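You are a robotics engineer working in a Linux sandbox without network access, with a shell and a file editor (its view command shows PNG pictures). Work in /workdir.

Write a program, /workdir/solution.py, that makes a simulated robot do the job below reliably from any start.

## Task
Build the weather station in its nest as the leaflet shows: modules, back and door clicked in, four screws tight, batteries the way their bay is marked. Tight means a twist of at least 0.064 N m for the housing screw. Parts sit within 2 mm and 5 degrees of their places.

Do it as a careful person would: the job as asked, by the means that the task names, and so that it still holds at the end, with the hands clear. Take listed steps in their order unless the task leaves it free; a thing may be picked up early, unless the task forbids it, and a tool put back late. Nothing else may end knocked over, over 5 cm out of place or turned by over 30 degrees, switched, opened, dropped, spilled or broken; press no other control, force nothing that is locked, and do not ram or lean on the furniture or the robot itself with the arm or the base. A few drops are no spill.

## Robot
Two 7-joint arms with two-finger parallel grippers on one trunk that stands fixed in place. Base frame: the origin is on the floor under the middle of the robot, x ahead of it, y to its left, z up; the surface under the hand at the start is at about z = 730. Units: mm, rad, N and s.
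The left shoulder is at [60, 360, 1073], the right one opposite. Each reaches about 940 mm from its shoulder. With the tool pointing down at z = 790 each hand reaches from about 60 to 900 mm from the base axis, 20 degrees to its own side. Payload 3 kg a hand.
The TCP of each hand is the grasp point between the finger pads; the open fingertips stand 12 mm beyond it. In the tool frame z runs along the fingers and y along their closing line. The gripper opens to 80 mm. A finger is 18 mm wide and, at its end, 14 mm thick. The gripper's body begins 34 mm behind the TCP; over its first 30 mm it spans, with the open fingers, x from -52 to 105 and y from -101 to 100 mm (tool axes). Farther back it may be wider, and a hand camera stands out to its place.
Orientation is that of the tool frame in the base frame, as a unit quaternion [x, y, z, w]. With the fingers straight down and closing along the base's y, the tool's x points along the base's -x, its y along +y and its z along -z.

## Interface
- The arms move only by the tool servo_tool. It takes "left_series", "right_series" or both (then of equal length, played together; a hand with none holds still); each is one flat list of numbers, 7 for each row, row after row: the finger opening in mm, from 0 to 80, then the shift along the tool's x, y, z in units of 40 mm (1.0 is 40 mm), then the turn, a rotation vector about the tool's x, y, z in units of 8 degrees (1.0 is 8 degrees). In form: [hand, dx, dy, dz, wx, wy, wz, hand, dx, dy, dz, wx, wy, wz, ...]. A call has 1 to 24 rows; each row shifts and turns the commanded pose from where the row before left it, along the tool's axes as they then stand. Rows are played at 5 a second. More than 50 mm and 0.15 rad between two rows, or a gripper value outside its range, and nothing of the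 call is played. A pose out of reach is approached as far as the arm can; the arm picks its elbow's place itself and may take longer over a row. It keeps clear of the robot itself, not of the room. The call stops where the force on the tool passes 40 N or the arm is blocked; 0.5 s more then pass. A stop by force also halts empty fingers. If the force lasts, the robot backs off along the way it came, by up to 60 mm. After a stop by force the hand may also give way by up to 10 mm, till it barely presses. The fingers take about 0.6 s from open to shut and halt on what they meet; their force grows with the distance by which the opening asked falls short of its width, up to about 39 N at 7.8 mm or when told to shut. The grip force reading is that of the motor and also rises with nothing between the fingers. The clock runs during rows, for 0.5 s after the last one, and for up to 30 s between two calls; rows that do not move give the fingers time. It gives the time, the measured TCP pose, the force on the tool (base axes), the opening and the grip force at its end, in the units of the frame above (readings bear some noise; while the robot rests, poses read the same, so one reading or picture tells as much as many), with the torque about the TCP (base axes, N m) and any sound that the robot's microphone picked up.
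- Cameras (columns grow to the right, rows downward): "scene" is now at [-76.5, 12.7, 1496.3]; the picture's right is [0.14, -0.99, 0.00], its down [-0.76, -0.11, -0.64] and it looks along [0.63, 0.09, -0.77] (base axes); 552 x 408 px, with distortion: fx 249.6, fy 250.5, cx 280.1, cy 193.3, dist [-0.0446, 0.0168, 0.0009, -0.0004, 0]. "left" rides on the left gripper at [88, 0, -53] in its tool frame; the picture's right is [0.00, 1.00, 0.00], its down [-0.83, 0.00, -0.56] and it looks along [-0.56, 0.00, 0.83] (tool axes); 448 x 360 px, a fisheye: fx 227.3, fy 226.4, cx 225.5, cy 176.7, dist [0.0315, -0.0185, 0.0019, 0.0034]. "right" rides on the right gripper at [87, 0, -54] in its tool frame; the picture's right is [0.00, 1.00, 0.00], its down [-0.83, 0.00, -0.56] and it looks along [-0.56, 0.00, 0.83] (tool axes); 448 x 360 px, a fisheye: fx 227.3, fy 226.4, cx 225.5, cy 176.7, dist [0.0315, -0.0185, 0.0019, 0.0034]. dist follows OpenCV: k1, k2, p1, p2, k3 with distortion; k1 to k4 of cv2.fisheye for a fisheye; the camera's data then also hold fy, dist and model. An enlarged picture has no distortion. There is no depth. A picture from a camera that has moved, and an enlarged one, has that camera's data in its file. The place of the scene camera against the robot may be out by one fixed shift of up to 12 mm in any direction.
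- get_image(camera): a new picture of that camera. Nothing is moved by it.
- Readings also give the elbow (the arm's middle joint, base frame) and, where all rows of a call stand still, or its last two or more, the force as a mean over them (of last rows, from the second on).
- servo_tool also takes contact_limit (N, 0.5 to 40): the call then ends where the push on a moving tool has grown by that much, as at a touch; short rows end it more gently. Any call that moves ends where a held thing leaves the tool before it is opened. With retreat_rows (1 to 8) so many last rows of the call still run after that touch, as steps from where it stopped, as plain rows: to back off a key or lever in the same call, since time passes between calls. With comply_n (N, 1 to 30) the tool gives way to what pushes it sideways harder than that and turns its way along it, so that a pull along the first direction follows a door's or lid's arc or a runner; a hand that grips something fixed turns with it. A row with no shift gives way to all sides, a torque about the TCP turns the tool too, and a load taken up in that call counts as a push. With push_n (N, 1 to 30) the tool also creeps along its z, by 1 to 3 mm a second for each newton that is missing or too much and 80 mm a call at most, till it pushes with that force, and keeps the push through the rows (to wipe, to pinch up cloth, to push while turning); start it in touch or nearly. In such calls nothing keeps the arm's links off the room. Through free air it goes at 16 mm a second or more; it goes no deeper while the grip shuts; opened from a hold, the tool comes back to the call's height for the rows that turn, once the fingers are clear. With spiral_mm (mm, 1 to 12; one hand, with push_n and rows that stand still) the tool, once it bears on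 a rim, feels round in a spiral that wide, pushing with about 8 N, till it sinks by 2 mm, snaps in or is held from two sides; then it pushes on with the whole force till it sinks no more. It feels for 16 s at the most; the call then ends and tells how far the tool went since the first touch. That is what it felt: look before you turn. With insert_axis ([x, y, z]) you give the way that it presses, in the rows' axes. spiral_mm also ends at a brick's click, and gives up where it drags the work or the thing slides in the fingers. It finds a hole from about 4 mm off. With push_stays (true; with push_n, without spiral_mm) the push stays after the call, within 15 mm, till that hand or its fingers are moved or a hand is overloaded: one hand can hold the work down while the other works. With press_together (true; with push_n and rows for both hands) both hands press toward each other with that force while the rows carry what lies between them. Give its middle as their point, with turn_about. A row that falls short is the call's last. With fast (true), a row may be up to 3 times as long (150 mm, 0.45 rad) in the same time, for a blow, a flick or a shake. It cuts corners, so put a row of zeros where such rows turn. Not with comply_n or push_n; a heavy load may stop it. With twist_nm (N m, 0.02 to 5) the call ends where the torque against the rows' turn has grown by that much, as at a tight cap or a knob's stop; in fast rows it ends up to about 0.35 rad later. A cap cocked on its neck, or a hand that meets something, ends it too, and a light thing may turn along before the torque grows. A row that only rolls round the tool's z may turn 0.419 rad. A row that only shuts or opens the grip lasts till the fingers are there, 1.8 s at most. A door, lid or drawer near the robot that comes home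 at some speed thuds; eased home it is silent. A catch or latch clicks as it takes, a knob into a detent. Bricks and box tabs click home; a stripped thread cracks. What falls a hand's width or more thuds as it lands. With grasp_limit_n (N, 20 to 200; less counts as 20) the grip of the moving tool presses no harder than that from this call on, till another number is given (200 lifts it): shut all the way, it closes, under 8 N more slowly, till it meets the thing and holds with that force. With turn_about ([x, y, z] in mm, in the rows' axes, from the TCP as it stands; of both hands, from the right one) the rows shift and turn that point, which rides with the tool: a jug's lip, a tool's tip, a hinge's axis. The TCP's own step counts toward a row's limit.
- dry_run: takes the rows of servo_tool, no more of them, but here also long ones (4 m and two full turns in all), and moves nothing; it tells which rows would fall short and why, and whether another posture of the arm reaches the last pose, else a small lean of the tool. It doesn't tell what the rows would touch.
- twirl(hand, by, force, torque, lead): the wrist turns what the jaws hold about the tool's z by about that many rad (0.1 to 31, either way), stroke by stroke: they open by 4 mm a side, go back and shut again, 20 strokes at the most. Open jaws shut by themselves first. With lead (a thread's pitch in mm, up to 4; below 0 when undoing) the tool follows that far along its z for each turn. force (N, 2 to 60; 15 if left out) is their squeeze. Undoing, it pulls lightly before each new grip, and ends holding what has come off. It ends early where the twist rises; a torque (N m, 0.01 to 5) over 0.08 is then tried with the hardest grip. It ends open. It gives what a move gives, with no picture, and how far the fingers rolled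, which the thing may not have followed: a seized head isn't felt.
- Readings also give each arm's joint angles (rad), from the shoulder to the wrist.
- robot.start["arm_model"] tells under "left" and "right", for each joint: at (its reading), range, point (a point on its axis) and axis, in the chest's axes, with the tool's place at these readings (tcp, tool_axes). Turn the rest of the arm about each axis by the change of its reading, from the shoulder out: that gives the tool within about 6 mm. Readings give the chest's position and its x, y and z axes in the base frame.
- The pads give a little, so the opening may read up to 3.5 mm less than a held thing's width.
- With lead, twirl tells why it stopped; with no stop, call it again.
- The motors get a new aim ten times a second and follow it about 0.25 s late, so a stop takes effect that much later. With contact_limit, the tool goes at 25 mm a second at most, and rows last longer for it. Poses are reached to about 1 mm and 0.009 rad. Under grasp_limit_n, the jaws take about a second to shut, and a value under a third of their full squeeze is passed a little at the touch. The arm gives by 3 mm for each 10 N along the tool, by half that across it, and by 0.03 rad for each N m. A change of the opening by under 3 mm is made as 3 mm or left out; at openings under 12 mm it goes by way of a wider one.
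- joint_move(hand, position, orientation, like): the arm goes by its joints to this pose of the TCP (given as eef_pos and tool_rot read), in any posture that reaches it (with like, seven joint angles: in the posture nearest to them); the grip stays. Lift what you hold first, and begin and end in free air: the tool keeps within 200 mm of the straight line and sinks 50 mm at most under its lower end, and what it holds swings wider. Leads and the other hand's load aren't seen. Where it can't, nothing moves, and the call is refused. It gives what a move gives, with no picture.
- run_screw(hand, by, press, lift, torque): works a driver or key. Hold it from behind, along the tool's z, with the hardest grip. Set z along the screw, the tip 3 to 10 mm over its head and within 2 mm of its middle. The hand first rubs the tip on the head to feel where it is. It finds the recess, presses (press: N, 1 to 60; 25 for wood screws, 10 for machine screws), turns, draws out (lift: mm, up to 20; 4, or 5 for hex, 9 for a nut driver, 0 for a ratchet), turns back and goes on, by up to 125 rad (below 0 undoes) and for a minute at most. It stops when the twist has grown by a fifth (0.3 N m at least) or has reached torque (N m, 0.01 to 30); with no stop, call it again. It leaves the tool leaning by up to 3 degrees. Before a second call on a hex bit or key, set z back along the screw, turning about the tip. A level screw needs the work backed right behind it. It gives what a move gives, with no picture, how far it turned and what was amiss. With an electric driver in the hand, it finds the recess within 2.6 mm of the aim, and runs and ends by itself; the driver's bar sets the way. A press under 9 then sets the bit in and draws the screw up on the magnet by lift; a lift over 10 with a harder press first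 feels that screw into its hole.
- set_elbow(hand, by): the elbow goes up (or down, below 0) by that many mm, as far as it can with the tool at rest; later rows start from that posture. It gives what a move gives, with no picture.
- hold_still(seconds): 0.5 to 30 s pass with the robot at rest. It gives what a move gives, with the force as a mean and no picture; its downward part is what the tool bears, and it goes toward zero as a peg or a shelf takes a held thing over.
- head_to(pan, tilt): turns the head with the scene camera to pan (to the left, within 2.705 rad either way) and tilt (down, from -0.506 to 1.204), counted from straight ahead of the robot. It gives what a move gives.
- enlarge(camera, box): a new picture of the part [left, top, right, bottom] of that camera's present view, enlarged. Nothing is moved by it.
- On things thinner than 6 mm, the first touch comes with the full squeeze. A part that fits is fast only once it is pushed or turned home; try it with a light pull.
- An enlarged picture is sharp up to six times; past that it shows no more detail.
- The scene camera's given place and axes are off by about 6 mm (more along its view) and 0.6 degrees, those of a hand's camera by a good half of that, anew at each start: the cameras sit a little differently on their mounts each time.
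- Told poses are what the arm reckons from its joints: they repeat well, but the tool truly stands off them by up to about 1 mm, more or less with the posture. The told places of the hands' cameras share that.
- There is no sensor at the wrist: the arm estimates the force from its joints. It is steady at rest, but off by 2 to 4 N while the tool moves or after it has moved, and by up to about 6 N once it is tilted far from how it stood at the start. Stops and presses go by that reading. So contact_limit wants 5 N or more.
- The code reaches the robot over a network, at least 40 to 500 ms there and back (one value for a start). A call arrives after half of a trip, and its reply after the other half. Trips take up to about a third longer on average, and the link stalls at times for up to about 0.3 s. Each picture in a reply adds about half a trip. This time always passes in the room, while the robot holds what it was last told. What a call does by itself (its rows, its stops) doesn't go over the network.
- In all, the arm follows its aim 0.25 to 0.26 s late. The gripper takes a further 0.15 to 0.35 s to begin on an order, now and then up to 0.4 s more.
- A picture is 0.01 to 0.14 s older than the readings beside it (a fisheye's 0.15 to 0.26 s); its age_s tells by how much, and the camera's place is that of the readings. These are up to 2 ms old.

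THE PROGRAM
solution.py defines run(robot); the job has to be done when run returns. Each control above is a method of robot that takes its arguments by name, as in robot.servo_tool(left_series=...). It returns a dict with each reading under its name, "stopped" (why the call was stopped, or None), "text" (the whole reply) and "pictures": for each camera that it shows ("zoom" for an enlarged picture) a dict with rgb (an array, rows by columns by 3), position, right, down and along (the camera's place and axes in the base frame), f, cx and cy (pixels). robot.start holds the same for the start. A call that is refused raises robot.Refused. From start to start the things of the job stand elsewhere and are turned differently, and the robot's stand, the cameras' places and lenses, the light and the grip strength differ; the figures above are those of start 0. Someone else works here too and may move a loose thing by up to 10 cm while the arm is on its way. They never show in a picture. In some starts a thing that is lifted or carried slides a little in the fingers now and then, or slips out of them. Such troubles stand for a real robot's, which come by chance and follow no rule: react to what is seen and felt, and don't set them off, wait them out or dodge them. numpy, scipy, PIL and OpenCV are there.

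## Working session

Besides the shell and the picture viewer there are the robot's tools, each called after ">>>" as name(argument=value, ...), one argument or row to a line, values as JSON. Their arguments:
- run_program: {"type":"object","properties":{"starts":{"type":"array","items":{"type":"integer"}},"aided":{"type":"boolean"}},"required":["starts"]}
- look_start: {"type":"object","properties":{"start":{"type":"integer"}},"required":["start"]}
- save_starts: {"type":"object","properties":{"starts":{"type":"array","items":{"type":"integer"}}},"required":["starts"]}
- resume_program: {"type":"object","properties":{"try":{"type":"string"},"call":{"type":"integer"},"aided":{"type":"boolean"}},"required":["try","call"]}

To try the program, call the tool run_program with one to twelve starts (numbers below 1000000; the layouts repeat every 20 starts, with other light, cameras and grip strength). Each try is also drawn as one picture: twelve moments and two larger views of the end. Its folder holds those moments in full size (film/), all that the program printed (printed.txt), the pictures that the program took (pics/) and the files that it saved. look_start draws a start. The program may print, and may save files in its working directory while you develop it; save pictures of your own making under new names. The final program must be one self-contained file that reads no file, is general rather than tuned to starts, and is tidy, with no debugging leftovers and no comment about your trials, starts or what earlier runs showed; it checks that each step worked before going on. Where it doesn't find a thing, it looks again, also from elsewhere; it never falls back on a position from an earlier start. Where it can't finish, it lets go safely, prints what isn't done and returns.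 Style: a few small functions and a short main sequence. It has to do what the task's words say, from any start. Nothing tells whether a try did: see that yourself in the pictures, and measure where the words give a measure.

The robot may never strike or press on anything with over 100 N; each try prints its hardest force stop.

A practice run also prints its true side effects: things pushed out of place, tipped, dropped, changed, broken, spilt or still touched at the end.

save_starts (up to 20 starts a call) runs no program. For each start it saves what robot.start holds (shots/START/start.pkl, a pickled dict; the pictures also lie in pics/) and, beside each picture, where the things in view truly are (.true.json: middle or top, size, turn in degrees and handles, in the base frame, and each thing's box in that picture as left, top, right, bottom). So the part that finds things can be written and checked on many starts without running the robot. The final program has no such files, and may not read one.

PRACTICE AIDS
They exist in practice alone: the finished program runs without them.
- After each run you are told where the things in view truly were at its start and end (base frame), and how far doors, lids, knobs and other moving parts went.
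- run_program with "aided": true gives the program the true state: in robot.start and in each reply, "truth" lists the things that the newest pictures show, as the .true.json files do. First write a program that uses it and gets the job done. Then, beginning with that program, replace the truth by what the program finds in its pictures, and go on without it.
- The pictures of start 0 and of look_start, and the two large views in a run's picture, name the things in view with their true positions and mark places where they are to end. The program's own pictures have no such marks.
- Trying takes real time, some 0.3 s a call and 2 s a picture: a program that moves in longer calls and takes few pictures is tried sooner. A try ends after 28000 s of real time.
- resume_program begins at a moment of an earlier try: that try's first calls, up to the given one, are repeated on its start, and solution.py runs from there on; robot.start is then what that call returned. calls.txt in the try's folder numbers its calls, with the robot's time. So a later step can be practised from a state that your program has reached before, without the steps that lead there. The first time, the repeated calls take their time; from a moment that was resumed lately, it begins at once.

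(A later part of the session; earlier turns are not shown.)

View /workdir/dev/m.png

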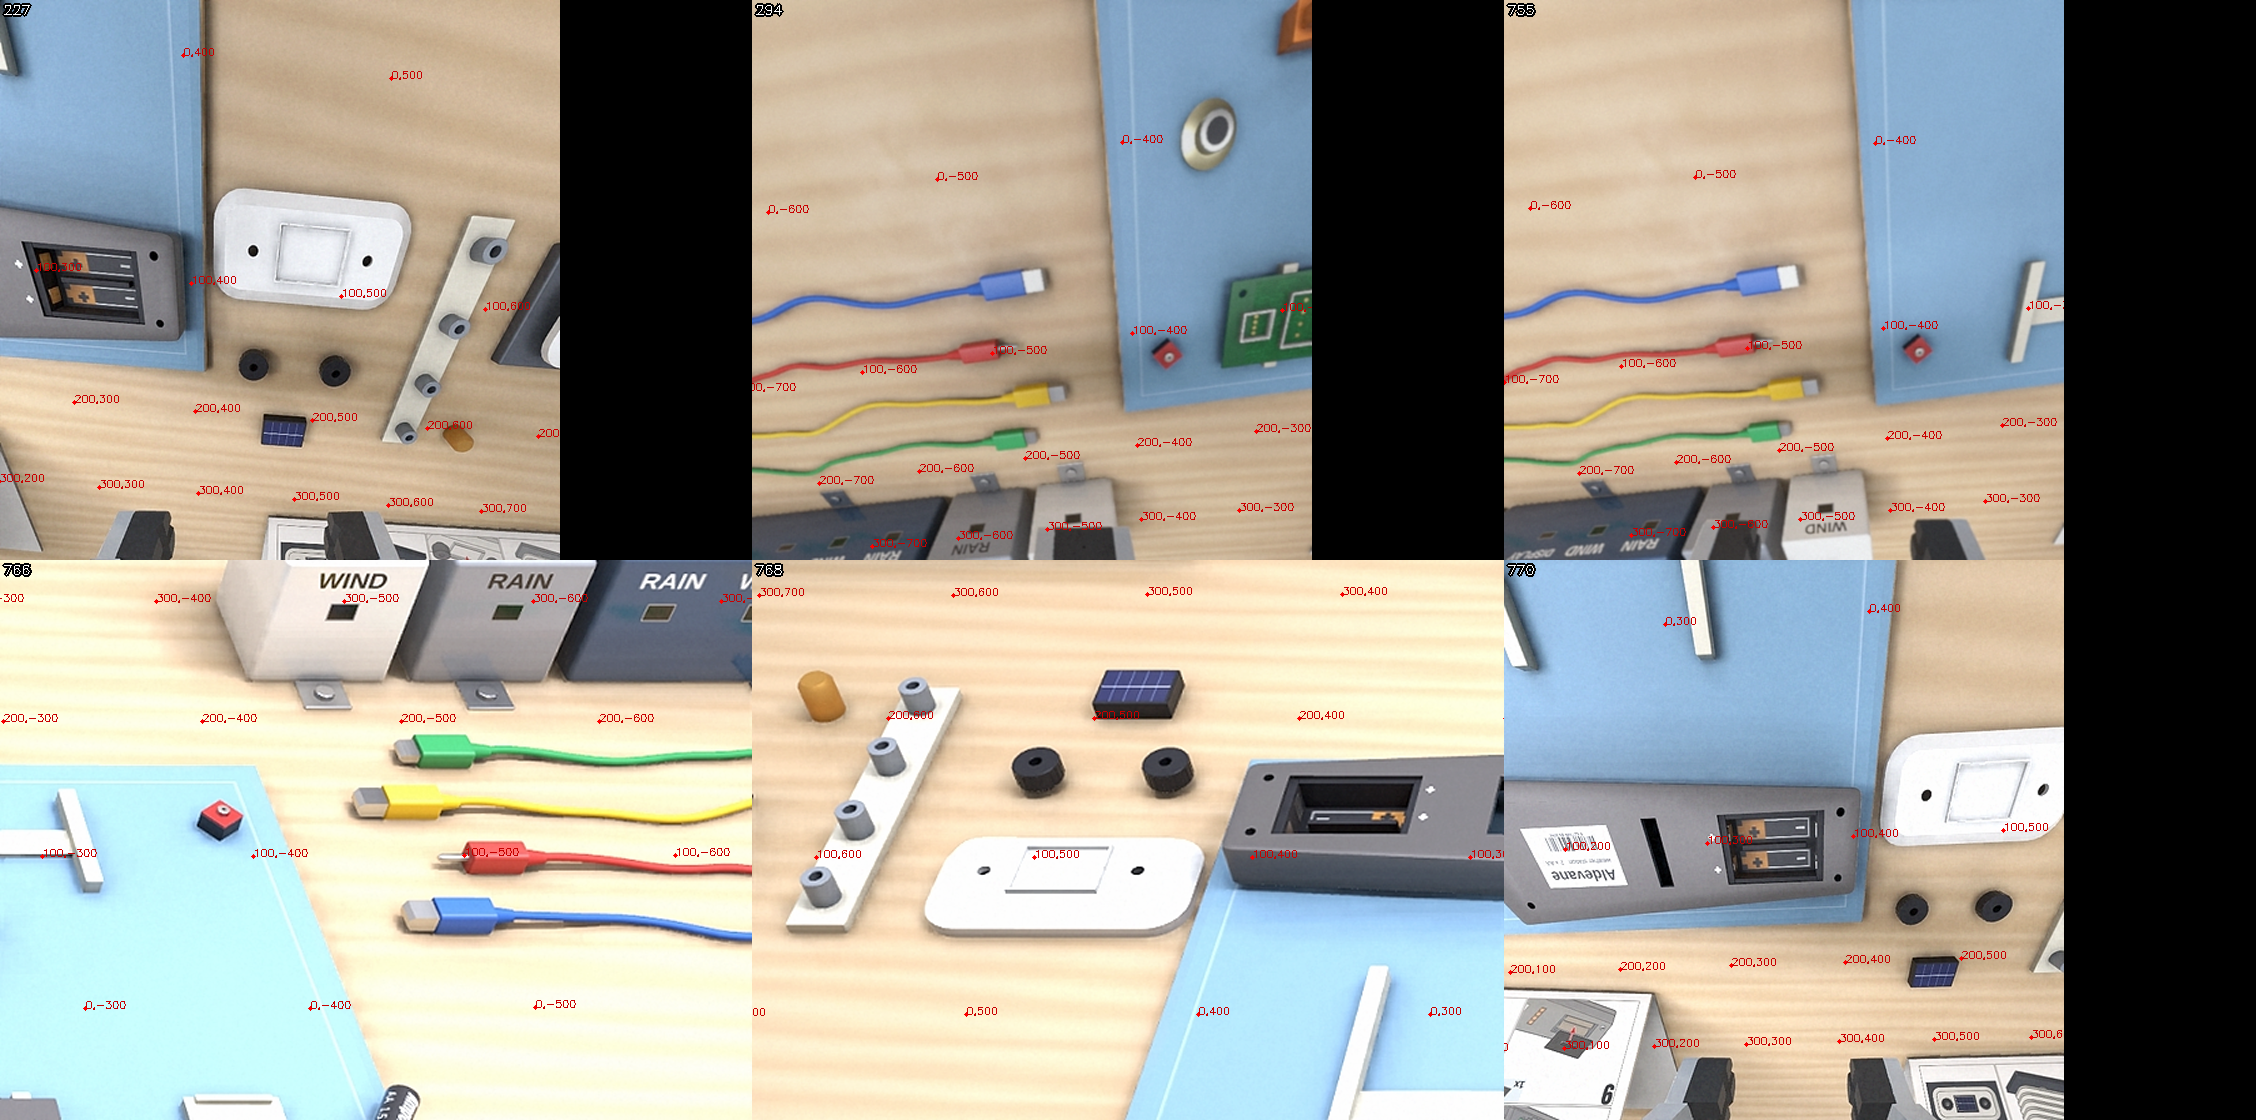

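```bash
cd /workdir && wc -l src/*.py dev/*.py && cat src/a_poses.py src/b_shapes.py
```

```text
    71 src/a_poses.py
    91 src/b_shapes.py
   230 src/c_vision.py
    98 src/d_parts.py
   247 src/e_robot.py
   128 src/f_find.py
   208 src/g_handle.py
   133 src/h_job.py
   123 dev/arm.py
    28 dev/b1.py
    18 dev/b2.py
    53 dev/b3.py
    19 dev/b4.py
    12 dev/b5.py
    13 dev/c1.py
    30 dev/c2.py
    51 dev/calib.py
     3 dev/data.py
    44 dev/gather.py
    14 dev/ims.py
    45 dev/k.py
    16 dev/lay.py
    48 dev/lib0.py
    25 dev/mech_lib.py
    12 dev/mont.py
    21 dev/o1.py
    31 dev/ortho.py
    45 dev/p1.py
    30 dev/p2.py
    32 dev/refine.py
    19 dev/reg.py
    16 dev/reg0.py
   115 dev/shim.py
    12 dev/show.py
    14 dev/t.py
    26 dev/v.py
    38 dev/x1.py
  2159 total
import itertools
from dataclasses import dataclass

import cv2
import numpy as np
from scipy.ndimage import gaussian_filter1d
from scipy.spatial.transform import Rotation

inv, norm = np.linalg.inv, np.linalg.norm


class Trouble(Exception):
    """A step did not work out, and may be tried again."""


class Lost(Exception):
    """The job can't go on."""


# ------------------------------------------------- poses: 4x4, in mm and degrees

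def at(x=0.0, y=0.0, z=0.0):
    T = np.eye(4)
    T[:3, 3] = x, y, z
    return T


def turn(x=0.0, y=0.0, z=0.0):
    """A rotation, given by its rotation vector."""
    T = np.eye(4)
    T[:3, :3] = Rotation.from_rotvec([x, y, z], degrees=True).as_matrix()
    return T


def nudge(six):
    return at(*six[:3]) @ turn(*six[3:])


def rotvec(T):
    return Rotation.from_matrix(T[:3, :3]).as_rotvec(degrees=True)


def apply(T, points):
    return np.asarray(points, float) @ T[:3, :3].T + T[:3, 3]


def wrap(angle, middle=0.0):
    return (angle - middle + 180) % 360 - 180 + middle


def lean_and_yaw(T):
    """Splits a rotation into a yaw and a following lean about a level axis."""
    axis = np.cross([0, 0, 1], T[:3, 2])
    lean = axis / (norm(axis) + 1e-9) * np.degrees(np.arctan2(norm(axis), T[2, 2]))
    rest = turn(*-lean) @ T
    return lean, np.degrees(np.arctan2(rest[1, 0], rest[0, 0]))


def yaw_of(tool):
    return lean_and_yaw(tool @ DOWN)[1]


def hand_at(point, yaw):
    """The tool pointing down; at yaw 0 it closes along y, its camera toward the robot."""
    return at(*point) @ turn(z=yaw) @ DOWN


DOWN = turn(y=180)
UP = np.array([0.0, 0.0, 1.0])


# ------------------------------------------------- what things look like
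# A shape is a list of convex solids of one colour each. Its frame is the station's (y along
# it toward the battery bay, z up), with the origin in the middle of its underside.

COLOURS = dict(black=(31, 31, 32), grey=(71, 67, 67), white=(179, 179, 179), steel=(120, 117, 114),
               brass=(136, 125, 94), copper=(149, 98, 51), orange=(130, 67, 32), red=(128, 45, 44),
               pink=(204, 141, 157), yellow=(200, 154, 66), green=(44, 78, 50), blue=(42, 57, 106),
               mat=(125, 162, 195), wood=(175, 152, 120), mirror=(np.nan,) * 3)


@dataclass
class Solid:
    colour: str
    corners: np.ndarray


def prism(colour, outline, *levels):
    return Solid(colour, np.array([(x, y, z) for z in levels for x, y in outline], float))


def lathe(colour, *rings):
    """A round solid through rings of (radius, z)."""
    return Solid(colour, np.array([(x, y, z) for radius, z in rings for x, y in disc(radius)]))


def tin(outline, bottom, top):
    """A metal body: its sides mirror what is near, so only its top has a known look."""
    return [prism("mirror", outline, bottom, top), prism("steel", outline, top)]


def rect(width, length, x=0.0, y=0.0):
    return [(x + i * width / 2, y + j * length / 2) for i in (-1, 1) for j in (-1, 1)]


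def disc(radius, x=0.0, y=0.0):
    return [(x + radius * np.cos(a), y + radius * np.sin(a)) for a in np.arange(24) * np.pi / 12]


def mirrored(half):
    return [(side * x, y) for x, y in half for side in (-1, 1)]


def socket(colour, width, length, y):
    """The four walls on the board round a module of this size."""
    walls = [rect(width + 4, 1.5, 0, y + side * (length / 2 + 1.25)) for side in (-1, 1)]
    walls += [rect(1.5, length + 4, side * (width / 2 + 1.25), y) for side in (-1, 1)]
    return [prism(colour, wall, 1.6, 5.3) for wall in walls]


def corners_of(shape):
    return np.vstack([solid.corners for solid in shape])


HOLES = [(-28, -96), (28, -96), (-18, 106), (18, 106)]
CASE = mirrored([(6, -117.4), (17, -116.1), (29, -113.4), (40.5, -109.3), (42.3, -106.3), (29.3, 112.2),
                 (28.2, 116.2), (23, 117.5)])
PANEL = mirrored([(24.9, -76.8), (17.4, 76.8)])

FRONT = ([prism("grey", CASE, 3, 13.7)] + [prism("grey", disc(3.8, *hole), 14, 31.9) for hole in HOLES]
         + [prism("yellow", disc(2.85, *hole), 31.9) for hole in HOLES])
NEST = [prism("white", rect(111, 259), -2.6, 0)] + FRONT
GLASS = [prism("mirror", PANEL, 0, 3), prism("black", PANEL, 3), prism("pink", rect(42.2, 5.2, 0, -71.6), 3),
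         prism("white", rect(14.1, 30.1, 0, -35), 3)]
BACKLIGHT = [prism("white", PANEL, 0, 3), prism("yellow", rect(43.8, 6.1, 0, -74.2), 3)]
SPEAKER = [prism("brass", disc(13), 0, 2), *tin(disc(7.3), 2, 13), prism("black", disc(5), 13)]
BOARD = [prism("green", rect(55, 146), 0, 1.6), prism("black", rect(12, 12, 0, 55), 1.6, 2.4),
         *socket("white", 14, 14, -56), *socket("white", 30, 18, -28.1), *socket("black", 40, 12, 1),
         *tin(rect(18, 18, 0, 26), 1.6, 11.5)]
PRESSURE = [prism("black", rect(13.9, 13.9), 0, 7.8), prism("red", rect(13.9, 13.9), 7.8, 9.3),
            *tin(disc(3), 9.3, 11.6)]
RADIO = [prism("black", rect(30, 18), 0, 7.2), prism("blue", rect(30, 18), 7.2, 8.8),
         *tin(rect(11, 10, -6.5), 8.8, 11.7), prism("mirror", rect(5, 16, 10.5), 8.8, 13.5)]
KEYS = [prism("orange", rect(39.8, 12), 0, 13)] + [prism("orange", rect(6.7, 6.7, 9.6 * k - 14.4), 13, 21)
                                                   for k in range(4)]
BACK = [prism("grey", CASE, 0, 22.2), prism("white", rect(34.1, 50.2, 0, -51.9), 24),
        prism("black", rect(39, 59.8, 0, 67), 24)] + [prism("black", disc(2.3, *hole), 24) for hole in HOLES]
SCREW = [lathe("steel", (1.15, 0), (1.9, 0.9), (1.9, 11.8)), lathe("steel", (3.5, 11.8), (3.5, 15), (2.8, 16))]
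BATTERY = [prism("black", disc(7), -25, 7.7), prism("copper", disc(7), 7.7, 23.5),
           prism("mirror", disc(2.7), 23.5, 25.3)]
DOOR = [prism("grey", rect(37.6, 58.8), 0, 2.2), prism("grey", rect(2.5, 24), 2.2, 6)]
DRIVER = [lathe("black", (0.6, 0), (2.5, 4), (2.5, 14)), prism("steel", disc(2.6), 14, 100),
          lathe("yellow", (9, 100), (13, 105), (12.5, 125)), lathe("grey", (12.5, 125), (16, 150), (16.4, 188)),
          lathe("yellow", (16.4, 188), (15, 198), (7, 204))]


def fingers(opening):
    """What the hand itself hides from its camera, in the tool frame."""
    pads = [rect(19, 16, 0, side * (opening / 2 + 7.5)) for side in (-1, 1)]
    arms = [rect(24, 36, 0, side * (opening / 2 + 23)) for side in (-1, 1)]
    return ([prism("black", pad, -8, 12.5) for pad in pads] + [prism("steel", arm, -34, -6) for arm in arms]
            + [prism("steel", rect(40, 200), -40, -33)])
```

```bash
cd /workdir && cat src/c_vision.py
```

```text
# ------------------------------------------------- seeing

def tones(rgb):
    """Log brightness and two colour contrasts, which a change of light alters little."""
    r, g, b = np.moveaxis(np.log(np.asarray(rgb, np.float32) / 255 + 0.1), -1, 0)
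    return np.stack([(r + g + b) / 3, r - g, (r + g) / 2 - b], -1)


def likeness(image, colour):
    tone = tones(COLOURS[colour])
    spread = np.array([0.4, 0.13, 0.13]) + 0.2 * norm(tone[1:])
    return np.exp(-0.5 * (((image - tone) / spread) ** 2).sum(-1)).astype(np.float32)


def patch(middle, half, grain):
    """A level, square grid of points."""
    offsets = np.arange(-int(half / grain), int(half / grain) + 1) * grain
    return np.dstack(np.broadcast_arrays(offsets, -offsets[:, None], 0)) + middle


class View:
    """A pinhole picture with the pose of its camera; what can't be seen in it is NaN."""

    def __init__(self, image, camera, f, centre):
        self.image, self.camera, self.f, self.centre = image, camera, f, np.array(centre)

    def project(self, points, camera=None):
        seen = apply(inv(self.camera if camera is None else camera), points)
        return seen[..., :2] / np.maximum(seen[..., 2:], 5) * self.f + self.centre

    def grain_at(self, points):
        """Millimetres a pixel at that one of the points which is most in view."""
        middlemost = norm(self.project(points) - np.array(self.image.shape[1::-1]) / 2, axis=1).argmin()
        return max(apply(inv(self.camera), points[middlemost])[2], 50) / self.f

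    def sample(self, pixels):
        return cv2.remap(self.image, pixels.astype(np.float32), None, cv2.INTER_LINEAR, borderValue=(np.nan,) * 3)

    def draw(self, shape, pose):
        """Gives for each pixel the index of the solid in it (or -1), and the solids' outlines from far to near."""
        level = apply(inv(pose), self.camera[:3, 3])[2]
        away = [max(solid.corners[:, 2].min() - level, level - solid.corners[:, 2].max()) for solid in shape]
        index, outlines = np.full(self.image.shape[:2], -1, np.int16), {}
        for k in np.argsort(np.negative(away), kind="stable"):
            pixels = self.project(apply(pose, shape[k].corners)).astype(np.float32)
            hull = cv2.convexHull(pixels, returnPoints=False)[:, 0]
            cv2.fillConvexPoly(index, np.rint(pixels[hull] * 16).astype(np.int32), int(k), shift=4)
            outlines[k] = shape[k].corners[hull]
        return index, outlines

    def hide(self, shape, pose):
        hidden = (self.draw(shape, pose)[0] >= 0).astype(np.uint8)
        self.image[cv2.dilate(hidden, np.ones((5, 5))) > 0] = np.nan

    def from_above(self, middle, half, grain):
        """The view redrawn true to scale (grain in mm a pixel) for the level square round middle."""
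        grid, n = patch(middle, half, grain), int(half / grain)
        dx, dy, height = self.camera[:3, 3] - middle
        camera = at(*self.camera[:3, 3]) @ turn(x=180)
        return View(self.sample(self.project(grid)), camera, height / grain, (n + dx / grain, n - dy / grain))


def extent(shape):
    """The middle of a shape and its radius about it."""
    corners = corners_of(shape)
    middle = (corners.min(0) + corners.max(0)) / 2
    return middle, norm(corners - middle, axis=1).max()


def stencils(view, shape, pose):
    """For each colour of the shape: weights that compare where it should be with where it shouldn't."""
    index = view.draw(shape, pose)[0]
    ring = cv2.dilate((index >= 0).astype(np.uint8), np.ones((7, 7))) > 0
    masks = {solid.colour: np.isin(index, [k for k, other in enumerate(shape) if other.colour == solid.colour])
             for solid in shape if solid.colour != "mirror"}
    total = sum(mask.sum() ** 0.3 for mask in masks.values())
    return {colour: np.float32((mask / mask.sum() - (ring & ~mask) / (ring & ~mask).sum()) * mask.sum() ** 0.3 / total)
            for colour, mask in masks.items() if mask.any()}


def search(view, shape, poses, reach):
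    """Slides the shape level by up to reach from each of the poses; gives (score, pose) of the best places."""
    middle, radius = extent(shape)
    spot, grain = apply(poses[0], middle), radius / 22
    small, large = view.from_above(spot, 26 * grain, grain), view.from_above(spot, reach + 26 * grain, grain)
    like = {solid.colour: np.nan_to_num(likeness(large.image, solid.colour)) for solid in shape}
    scores = np.array([sum(cv2.matchTemplate(like[colour], stencil, cv2.TM_CCORR)
                           for colour, stencil in stencils(small, shape, pose).items()) for pose in poses])
    best, half = scores.max(0), len(scores[0]) // 2
    rows, columns = np.nonzero((best == cv2.dilate(best, np.ones((31, 31)))) & (best > 0.1))
    return [(best[r, c], at((c - half) * grain, (half - r) * grain) @ poses[scores[:, r, c].argmax()])
            for r, c in zip(rows, columns)]


def outline_points(view, shape, pose, spacing):
    """Points on the visible outlines, with their outward normals and the tones expected on either side."""
    index, outlines = view.draw(shape, pose)
    points, tangents, owners = [], [], []
    for k, corners in outlines.items():
        if shape[k].colour != "mirror":
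            loop = np.vstack([corners, corners[:1]])
            steps = np.diff(loop, axis=0)
            way = np.r_[0, np.cumsum(norm(steps, axis=1))]
            marks = np.arange(spacing / 2, way[-1], spacing)
            points.append(np.stack([np.interp(marks, way, axis) for axis in loop.T], 1))
            tangents.append(steps[np.searchsorted(way, marks) - 1])
            owners += [k] * len(marks)
    points, owners = np.vstack(points), np.array(owners, int)
    pixels = view.project(apply(pose, points))
    along = view.project(apply(pose, points + np.vstack(tangents) / 1000)) - pixels
    normals = along[:, ::-1] * [1, -1] / (norm(along, axis=1, keepdims=True) + 1e-9)
    inside, outside = (index[tuple(np.clip(np.rint(pixels + s * normals), 0, np.array(index.shape[::-1]) - 1)
                                   .astype(int).T[::-1])] for s in (-1.5, 2))
    order = np.r_[np.argsort(list(outlines)), -1]
    tone = np.vstack([tones([COLOURS[solid.colour] for solid in shape]), [np.nan] * 3])
    keep = (inside == owners) & (order[outside] < order[owners]) & (tone[outside] != tone[owners]).any(1)
    return points[keep], normals[keep], tone[owners][keep], tone[outside][keep]


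@dataclass
class Edges:
    """Points of a shape, and the lines in a picture on which they were found."""
    view: View
    points: np.ndarray
    normals: np.ndarray
    found: np.ndarray
    grain: float
    sought: int

    def misfit(self, pose, camera=None):
        return ((self.view.project(apply(pose, self.points), camera) - self.found) * self.normals).sum(1) * self.grain


def find_edges(view, shape, pose, reach):
    """Looks up to reach mm to either side of the shape's outlines for the step in tone that belongs there."""
    grain = view.grain_at(apply(pose, corners_of(shape)))
    points, normals, inside, outside = outline_points(view, shape, pose, 4 * grain)
    if not len(points):
        return Edges(view, points, normals, normals, grain, 0)
    span = int(reach / grain) + 4
    across, pixels = np.arange(-span, span + 1), view.project(apply(pose, points))
    lines = pixels[:, None] + across[:, None] * normals[:, None]
    profiles = sum(view.sample(lines + s * normals[:, None, ::-1] * [1, -1]) for s in (-1.3, 0, 1.3)) / 3
    seen = np.isfinite(profiles[:, span - 3:span + 4]).all((1, 2))
    contrast = np.where(np.isnan(outside), profiles[:, -3:].mean(1), outside) - inside
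    contrast /= norm(contrast, axis=1, keepdims=True) + 1e-6
    slope = np.nan_to_num((gaussian_filter1d(profiles, 1, axis=1, order=1, truncate=2.5) * contrast[:, None]).sum(2))
    left, mid, right = slope[:, :-2], slope[:, 1:-1], slope[:, 2:]
    foreign = np.nan_to_num(norm(np.roll(profiles, 3, axis=1) - inside[:, None], axis=2), nan=1)
    trust = np.exp(-(across / span) ** 2) / (1 + (2 * foreign) ** 2)
    merit = (mid > left) * (mid >= right) * (mid > 0.02) * np.sqrt(abs(mid)) * trust[:, 1:-1]
    rows = np.nonzero(seen & (merit.max(1) > 0))[0]
    peak = rows, merit[rows].argmax(1)
    offset = across[1:-1][peak[1]] + (right - left)[peak] / (4 * mid - 2 * left - 2 * right)[peak]
    return Edges(view, points[rows], normals[rows], pixels[rows] + offset[:, None] * normals[rows], grain, seen.sum())


def solve(misfits, start, freedom, reach):
    """Least squares in which stray misfits count little, and each picture as much as twelve good to 0.15 mm."""
    for _ in range(4):
        now = misfits(start)
        weights = np.hstack([np.sqrt(12 / max(len(m), 50) / (1 + (4 * m / reach) ** 2)) / 0.15 for m in now])
        slopes = [(np.hstack(misfits(start + step)) - np.hstack(now)) / 0.001 for step in np.eye(len(start)) * 0.001]
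        start = start - np.linalg.lstsq(np.vstack([(slopes * weights).T, np.diag(1 / freedom)]),
                                        np.r_[np.hstack(now) * weights, start / freedom], rcond=None)[0]
    return start


def fit(views, shape, guess, freedom, reaches=(4, 3, 2, 1.2, 0.8, 0.8)):
    """The pose whose outlines suit the views best, and the share of them that is really seen there.

    freedom tells how far the guess may be out in base x, y, z and about them."""
    pivot = at(*apply(guess, extent(shape)[0]))
    six = np.zeros(6)

    def posed(six):
        return pivot @ nudge(six) @ inv(pivot) @ guess

    for reach in reaches:
        edges = [find_edges(view, shape, posed(six), reach) for view in views]
        six = solve(lambda six: [e.misfit(posed(six)) for e in edges], six, freedom, reach)
    hits = sum((abs(e.misfit(posed(six))) < 0.25 + e.grain / 2).sum() for e in edges)
    return posed(six), hits / max(sum(e.sought for e in edges), 20)


def best_match(views, shape, poses, reach):
    """The best place that search finds in any of the views."""
    matches = [match for view in views for match in search(view, shape, poses, reach)]
    if not matches:
        raise Trouble("it is not to be seen")
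    return max(matches, key=lambda match: match[0])[1]


def share_of(view, points, *colours):
    """The share of these points that show one of the colours, or are hidden."""
    seen = view.sample(view.project(points)[None])[0]
    alike = np.max([likeness(seen, colour) for colour in colours], axis=0)
    return 1 - np.mean(alike < 0.3)


def find_inserts(view, station):
    """The station's brass inserts, each taken to be the middle of the yellow within 17 mm of where it should be."""
    points, found = [], []
    for hole in HOLES:
        pixels = view.project(apply(station, patch((*hole, 32), 17, 0.5)))
        yellow = view.sample(pixels)[..., 2] > 0.4
        if yellow.sum() > 15:
            points += [(*hole, 32)] * 2
            found += [np.median(pixels[yellow], axis=0)] * 2
    normals = np.tile(np.eye(2), (len(points) // 2, 1))
    return Edges(view, np.reshape(points, (-1, 3)), normals, np.reshape(found, (-1, 2)), 150 / view.f, 0)


def calibrate(views, station):
    """The correction to a hand camera's told pose, and the station's pose, from views all round the station."""
    told = [view.camera for view in views]
    freedom = np.array([5, 5, 5, 0.4, 0.4, 0.4, 20, 20, 0.01, 0.1, 0.1, 5])
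    twelve = np.zeros(12)

    def misfits(twelve):
        return [e.misfit(station @ nudge(twelve[6:]), camera @ nudge(twelve[:6])) for e, camera in zip(edges, told)]

    for count, reach in [(4, 40), (8, 20), (12, 10), (12, 5), (12, 1.5), (12, 1.2), (12, 0.8)]:
        pose = station @ nudge(twelve[6:])
        for view, camera in zip(views, told):
            view.camera = camera @ nudge(twelve[:6])
        edges = [find_inserts(view, pose) if reach > 2 else find_edges(view, FRONT, pose, reach)
                 for view in views[:count]]
        twelve = solve(misfits, twelve, freedom, reach)
    return nudge(twelve[:6]), station @ nudge(twelve[6:])
```

```bash
cd /workdir && cat src/d_parts.py src/e_robot.py
```

```text
# ------------------------------------------------- how each part is handled

@dataclass
class Grip:
    """Where the fingertips go on a part. It serves to "fit" it, to "pass" it on, or only to "shift" it."""
    role: str
    tips: np.ndarray
    width: float
    slack: float = 2.0

    @property
    def opening(self):
        return min(self.width + 14, 80)


def across(role, point, yaw, width, slack=2.0, frame=np.eye(4)):
    """A grip from above, with the hand either way round."""
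    return [Grip(role, frame @ hand_at(point, yaw + flip), width, slack) for flip in (0, 180)]


def lying(along, tilt=90):
    """The level frame at this point of the axis of a part that lies with its top toward -y."""
    return at(z=along) @ turn(x=-tilt)


@dataclass
class Part:
    """entry and stop: how far over its seat the part begins to go in, and how far over it it is let go.

    spin: the smallest turn about its z that leaves it the same. rests: the ways it may lie on a level top."""
    name: str
    shape: list
    grips: list
    entry: float
    stop: float
    spin: int = 360
    rests: tuple = (np.eye(4),)


glass = Part("display glass", GLASS, across("fit", (0, -4.7, 0.5), 90, 42.2), 13, 10)
backlight = Part("backlight", BACKLIGHT, across("fit", (0, -4.7, 0.5), 90, 42.2), 10, 7)
speaker = Part("speaker", SPEAKER, across("fit", (0, 0, 9.2), 0, 12.5), 5, 0, spin=30)
board = Part("main board", BOARD, across("fit", (0, 26, 3), 90, 17.2), 9, 0)
keys = Part("key block", KEYS, across("fit", (0, 0, 6), 90, 38.7) + across("shift", (0, 0, 2), 0, 11, 7),
            6, 0, spin=180)
radio = Part("radio module", RADIO, across("fit", (0, 0, 5), 90, 29) + across("shift", (0, 0, 2), 0, 17, 4), 6, 1)
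pressure = Part("pressure module", PRESSURE,
                across("fit", (0, 0, 5.4), 90, 13.2)
                + across("pass", (0, 0, -5), -90, 13.2, frame=lying(-5.5))[:1]
                + across("shift", (0, 0, -5), 90, 13.2, 8, lying(4.6))
                + across("shift", (0, 0, -5), 0, 10, 8, lying(5.8)),
                6, 1, spin=90, rests=(np.eye(4), at(y=5, z=7) @ turn(x=90)))
back = Part("back", BACK, across("fit", (0, 10, 10), 90, 71), 6, 1.5)
screw = Part("screw", SCREW,
             across("fit", (0, 0, 11.8), 90, 6)
             + across("pass", (0, 0, -1.2), -90, 2, frame=lying(-2, 80))[:1]
             + across("shift", (0, 0, -3), 90, 6, frame=lying(18, 80))
             + across("shift", (0, 0, -3), 0, 15, frame=lying(8, 80)),
             14, 4, spin=30, rests=(at(z=4), at(y=8, z=1.6) @ turn(x=80)))
battery = Part("battery", BATTERY,
               across("fit", (0, 0, -1.8), 90, 12.8, frame=lying(0))
               + across("shift", (0, 0, -3), 0, 49, 4, lying(0)),
               16, 11, rests=(at(z=7) @ turn(x=90),))
door = Part("battery door", DOOR, across("fit", (0, 0, 2.6), 90, 2), 4.5, 1.3, spin=180)
driver = Part("screwdriver", DRIVER,
              across("fit", (0, 0, 162.5), 90, 33.2) + across("pass", (0, 0, -12), -90, 28, frame=lying(126, 86.6))[:1],
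              0, 0, spin=30, rests=(at(y=102, z=5) @ turn(x=86.6),))


@dataclass
class Base:
    """What a part is fitted to, and its pose in the station."""
    shape: list
    pose: np.ndarray


@dataclass
class Seat:
    """A part's pose on its base, and where the fingertips are when they have clicked it home."""
    part: Part
    base: Base
    pose: np.ndarray
    press: np.ndarray = None


IN_FRONT, ON_BOARD, IN_BACK = Base(FRONT, at()), Base(BOARD, at(0, -3.15, 12.2)), Base(BACK, at(z=11))
HOUSING_SEATS = [
    Seat(glass, IN_FRONT, at(0, 15, 3.5)),
    Seat(backlight, IN_FRONT, at(0, 15, 6.5)),
    Seat(speaker, IN_FRONT, at(0, -96, 4)),
    Seat(board, IN_FRONT, ON_BOARD.pose),
    Seat(keys, ON_BOARD, at(0, 1, 1.6)),
    Seat(radio, ON_BOARD, at(0, -28, 1.6), hand_at((0, -28, 13.6), 90)),
    Seat(pressure, ON_BOARD, at(0, -55.9, 1.6), hand_at((0, -55.9, 13.6), 90)),
    Seat(back, IN_FRONT, IN_BACK.pose, hand_at((0, 20, 35), 90))]
SCREW_SEATS = [Seat(screw, IN_BACK, at(*hole, 12)) for hole in HOLES]
DOOR_SEAT = Seat(door, IN_BACK, at(0, 66.6, 21.7), hand_at((0, 66.6, 27.7), 0))
BAY_X, BAY_Y = (-9.1, 9.1), 66.5
# ------------------------------------------------- the robot

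TIP = 12.0
TABLE = 730.0
MAT = TABLE + 8
CLEAR = TABLE + 63


def camera_of(picture):
    camera = at(*picture["position"])
    camera[:3, :3] = Rotation.from_matrix(np.c_[picture["right"], picture["down"], picture["along"]]).as_matrix()
    return camera


class Camera:
    """carrier gives the told pose of what the camera rides on.

    Told poses are put right by a correction in the camera's frame, and a shift that the carrier shares."""

    def __init__(self, robot, name, carrier):
        self.robot, self.name, self.carrier = robot, name, carrier
        self.lens = robot.get_image(camera=name)["pictures"][name]
        self.mount = inv(carrier()) @ camera_of(self.lens)
        self.shift, self.correction = np.eye(4), np.eye(4)

    def look(self, points, margin):
        """An enlarged view of these points, and of margin mm round them."""
        seen = apply(inv(self.shift @ self.carrier() @ self.mount @ self.correction), np.atleast_2d(points))
        distance = norm(seen, axis=1, keepdims=True)
        if self.lens.get("model") == "fisheye":
            rays = seen[:, :2] / norm(seen[:, :2], axis=1, keepdims=True) * np.arccos(seen[:, 2:] / distance)
        else:
            rays = seen[:, :2] / seen[:, 2:]
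        centre, size = np.array([self.lens["cx"], self.lens["cy"]]), np.array(self.lens["rgb"].shape[1::-1])
        low = np.clip(centre + self.lens["f"] * (rays - margin / distance).min(0), 0, size - 40)
        high = np.clip(centre + self.lens["f"] * (rays + margin / distance).max(0), low + 40, size)
        picture = self.robot.enlarge(camera=self.name, box=[int(v) for v in (*low, *high)])["pictures"]["zoom"]
        return View(tones(picture["rgb"]), self.shift @ camera_of(picture) @ self.correction, picture["f"],
                    (picture["cx"], picture["cy"]))


@dataclass
class Load:
    """A held part, and its pose in the tool frame."""
    part: Part
    grip: Grip
    pose: np.ndarray

    @property
    def slip(self):
        """Where the fingertips ought to be on the part, seen from where they are."""
        return at(z=-TIP) @ self.pose @ self.grip.tips

    def corners(self):
        return apply(self.pose, corners_of(self.part.shape))


class Arm:
    def __init__(self, cell, name, side):
        self.cell, self.name, self.side = cell, name, side
        self.shoulder = np.array([60, 360 * side, 1073])
        self.home = hand_at((380, 520 * side, 950), -30 * side)
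        self.camera = Camera(cell.robot, name, self.told_pose)
        self.jaws, self.load = min(self.width, 80), None

    def told_pose(self):
        pose = at(*self.cell.reply[self.name + "_eef_pos"])
        pose[:3, :3] = Rotation.from_quat(self.cell.reply[self.name + "_tool_rot"]).as_matrix()
        return pose

    @property
    def pose(self):
        return self.camera.shift @ self.told_pose()

    @property
    def width(self):
        return self.cell.reply[self.name + "_opening"]

    @property
    def other(self):
        return self.cell.arms[self.side > 0]

    def bearing(self, tool):
        dx, dy, _ = tool[:3, 3] - self.shoulder
        return np.degrees(np.arctan2(dy, dx))

    def easy_yaw(self, tool):
        """The yaw in the middle of the wrist's range, with the tool at this place."""
        return self.bearing(tool) - 45 * self.side

    def twist(self, tool):
        return abs(wrap(yaw_of(tool) - self.easy_yaw(tool)))

    def stretch(self, tool):
        """How far the arm's wrist is from its shoulder."""
        wrist = apply(tool, [0, 0, -207]) - self.shoulder
        along = wrist @ tool[:3, 2]
        return np.hypot(along, norm(wrist - along * tool[:3, 2]) - 88)

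    def outline(self):
        """Corners of the fingertips, and of the gripper's body."""
        return np.vstack([prism("", rect(18, self.jaws + 28), TIP).corners, prism("", rect(157, 202, 26), -34).corners])

    def reaches(self, tool):
        """Whether the tool gets there, with its body over the mat and clear of the leaflet that leans behind it."""
        x, _, z = apply(tool, self.outline()).T
        behind = x - self.cell.station[0, 3] - 0.78 * (z - TABLE)
        return self.stretch(tool) < 712 and behind.max() < 195 and z[4:].min() > MAT + 8

    def within_reach(self, tool):
        inward = (self.shoulder - tool[:3, 3]) * [1, 1, 0]
        return next(near for near in (at(*inward * share) @ tool for share in np.arange(0, 1, 0.01))
                    if self.reaches(near))

    def overhang(self, tool):
        """How far the hand, turned like this, and its load hang below the TCP."""
        corners = np.vstack([self.outline(), self.load.corners()]) if self.load else self.outline()
        return -(corners @ tool[2, :3]).min()

    def clear_height(self, tool):
        return CLEAR + self.overhang(tool)

    def play(self, rows, **options):
        series = [float(value) for row in rows for value in (self.jaws, *row)]
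        return self.cell.call("servo_tool", **{self.name + "_series": series}, **options)

    def move(self, *goals, unwind=False):
        """Goes through these poses in straight lines; with unwind, to the last one the wrist's easy way round."""
        def station(pose, yaw_near):
            lean, yaw = lean_and_yaw(pose @ DOWN)
            return np.r_[pose[:3, 3], lean[:2], wrap(yaw, yaw_near)]

        roll = np.degrees(self.cell.reply[self.name + "_joint angles"][6])
        path = [station(self.pose, self.bearing(self.pose) + self.side * roll)]
        for goal in goals:
            end = station(goal, path[-1][5])
            if unwind and abs(end[5] - self.easy_yaw(goal)) > 186:
                end = station(goal, self.easy_yaw(goal))
            way = end - path[-1]
            rows = int(max(norm(way[:3]) / 45, (norm(way[3:5]) + abs(way[5])) / 8.3)) + 1
            path += list(np.linspace(path[-1], end, rows + 1)[1:])
        poses = [at(*p[:3]) @ turn(*p[3:5]) @ turn(z=p[5]) @ DOWN for p in path]
        steps = [inv(a) @ b for a, b in zip(poses, poses[1:])]
        rows = [np.r_[step[:3, 3] / 40, rotvec(step) / 8] for step in steps] + [np.zeros(6)] * min(len(steps), 3)
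        for k in range(0, len(rows), 24):
            if stopped := self.play(rows[k:k + 24])["stopped"]:
                raise Trouble(f"the {self.name} hand was stopped: {stopped}")

    def is_at(self, goal):
        error = inv(goal) @ self.pose
        return norm(error[:3, 3]) < 4 and norm(rotvec(error)) < 2

    def go(self, *goals, unwind=False):
        """Moves, and makes sure that the hand arrives."""
        self.move(*goals, unwind=unwind)
        for _ in range(2):
            if not self.is_at(goals[-1]):
                self.move(goals[-1])
        if not self.is_at(goals[-1]):
            raise Trouble(f"the {self.name} hand fell short of its aim")

    def rise(self):
        if (missing := self.clear_height(self.pose) - self.pose[2, 3]) > 5:
            self.go(at(z=missing) @ self.pose)

    def travel(self, goal):
        """Goes to a pose over the top of the work; far turns are made away from the leaflet."""
        if goal is not self.home and not self.other.load:
            self.other.park()
        self.rise()
        start, level = self.pose, max(self.clear_height(self.pose), self.clear_height(goal), goal[2, 3])
        path = [at(z=max(level - start[2, 3], 0)) @ start, at(z=level - goal[2, 3]) @ goal]
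        if norm(rotvec(inv(start) @ goal)) > 10 or self.twist(goal) > 150:
            path[1:1] = [at(x=min(self.cell.station[0, 3] + 100 - pose[0, 3], 0)) @ pose for pose in path]
        path.append(goal)
        self.go(*[b for a, b in zip([start] + path, path[:-1]) if not np.allclose(a, b)], goal, unwind=True)

    def park(self):
        if not self.is_at(self.home):
            self.travel(self.home)

    def lower(self, goal, start, up=UP):
        """Goes in short steps from start mm before the goal to it; gives how far before it the hand was held up."""
        self.go(at(*up * start) @ goal)
        for height in np.linspace(start, 0, int(start / 3.5) + 2)[1:]:
            self.move(at(*up * height) @ goal)
            left = (self.pose - goal)[:3, 3] @ up
            if left > height + 2:
                break
        if left > height + 1:
            self.move(at(*up * (left - height)) @ self.pose)
        return left

    def grip(self, jaws):
        self.jaws = jaws
        self.play([np.zeros(6)])

    def holds(self):
        return bool(self.load) and self.width > max(self.load.grip.width - 4, 0.6)

    def close_on(self, part, grip, pose):
        """Shuts the fingers, which centre the part and square it up, and notes how it then lies in them."""
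        self.grip(0)
        slip = Load(part, grip, inv(self.pose) @ pose).slip
        self.load = Load(part, grip, at(slip[0, 3], 0, slip[2, 3] + TIP) @ turn(y=rotvec(slip)[1]) @ inv(grip.tips))
        if not self.holds() or self.width > grip.width + 4:
            self.release()
            raise Trouble(f"the {part.name} was not gripped")

    def release(self):
        self.load = None
        self.grip(min(self.width + 10, 80))

    def look(self, points, margin):
        view = self.camera.look(points, margin)
        view.hide(fingers(self.width), self.pose)
        return view

    def check_load(self):
        """Looks at how the part really lies in the fingers."""
        part = self.load.part
        if not self.holds():
            raise Trouble(f"the {part.name} has slipped out")
        view = self.look(apply(self.pose, self.load.corners()), 10)
        view.camera = self.camera.mount @ self.camera.correction
        self.load.pose = fit([view], part.shape, self.load.pose, np.array([0.4, 0.2, 1.2, 0.4, 2, 0.6]))[0]


class Cell:
    """The robot, and what it knows of the workplace."""

    def __init__(self, robot):
        self.robot, self.clicks = robot, 0
        self.station = at(570, 0, TABLE + 15)
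        self.seated, self.blocked, self.last_seen, self.driver_from = [], [], {}, None
        self.call("head_to", pan=0, tilt=0.8)
        self.head = Camera(robot, "scene", at)
        self.arms = [Arm(self, "left", 1), Arm(self, "right", -1)]

    def call(self, tool, **arguments):
        self.reply = getattr(self.robot, tool)(**arguments)
        self.clicks += "snap" in self.reply["text"]
        return self.reply

    def park(self):
        for arm in sorted(self.arms, key=lambda arm: -arm.pose[2, 3]):
            arm.park()
```

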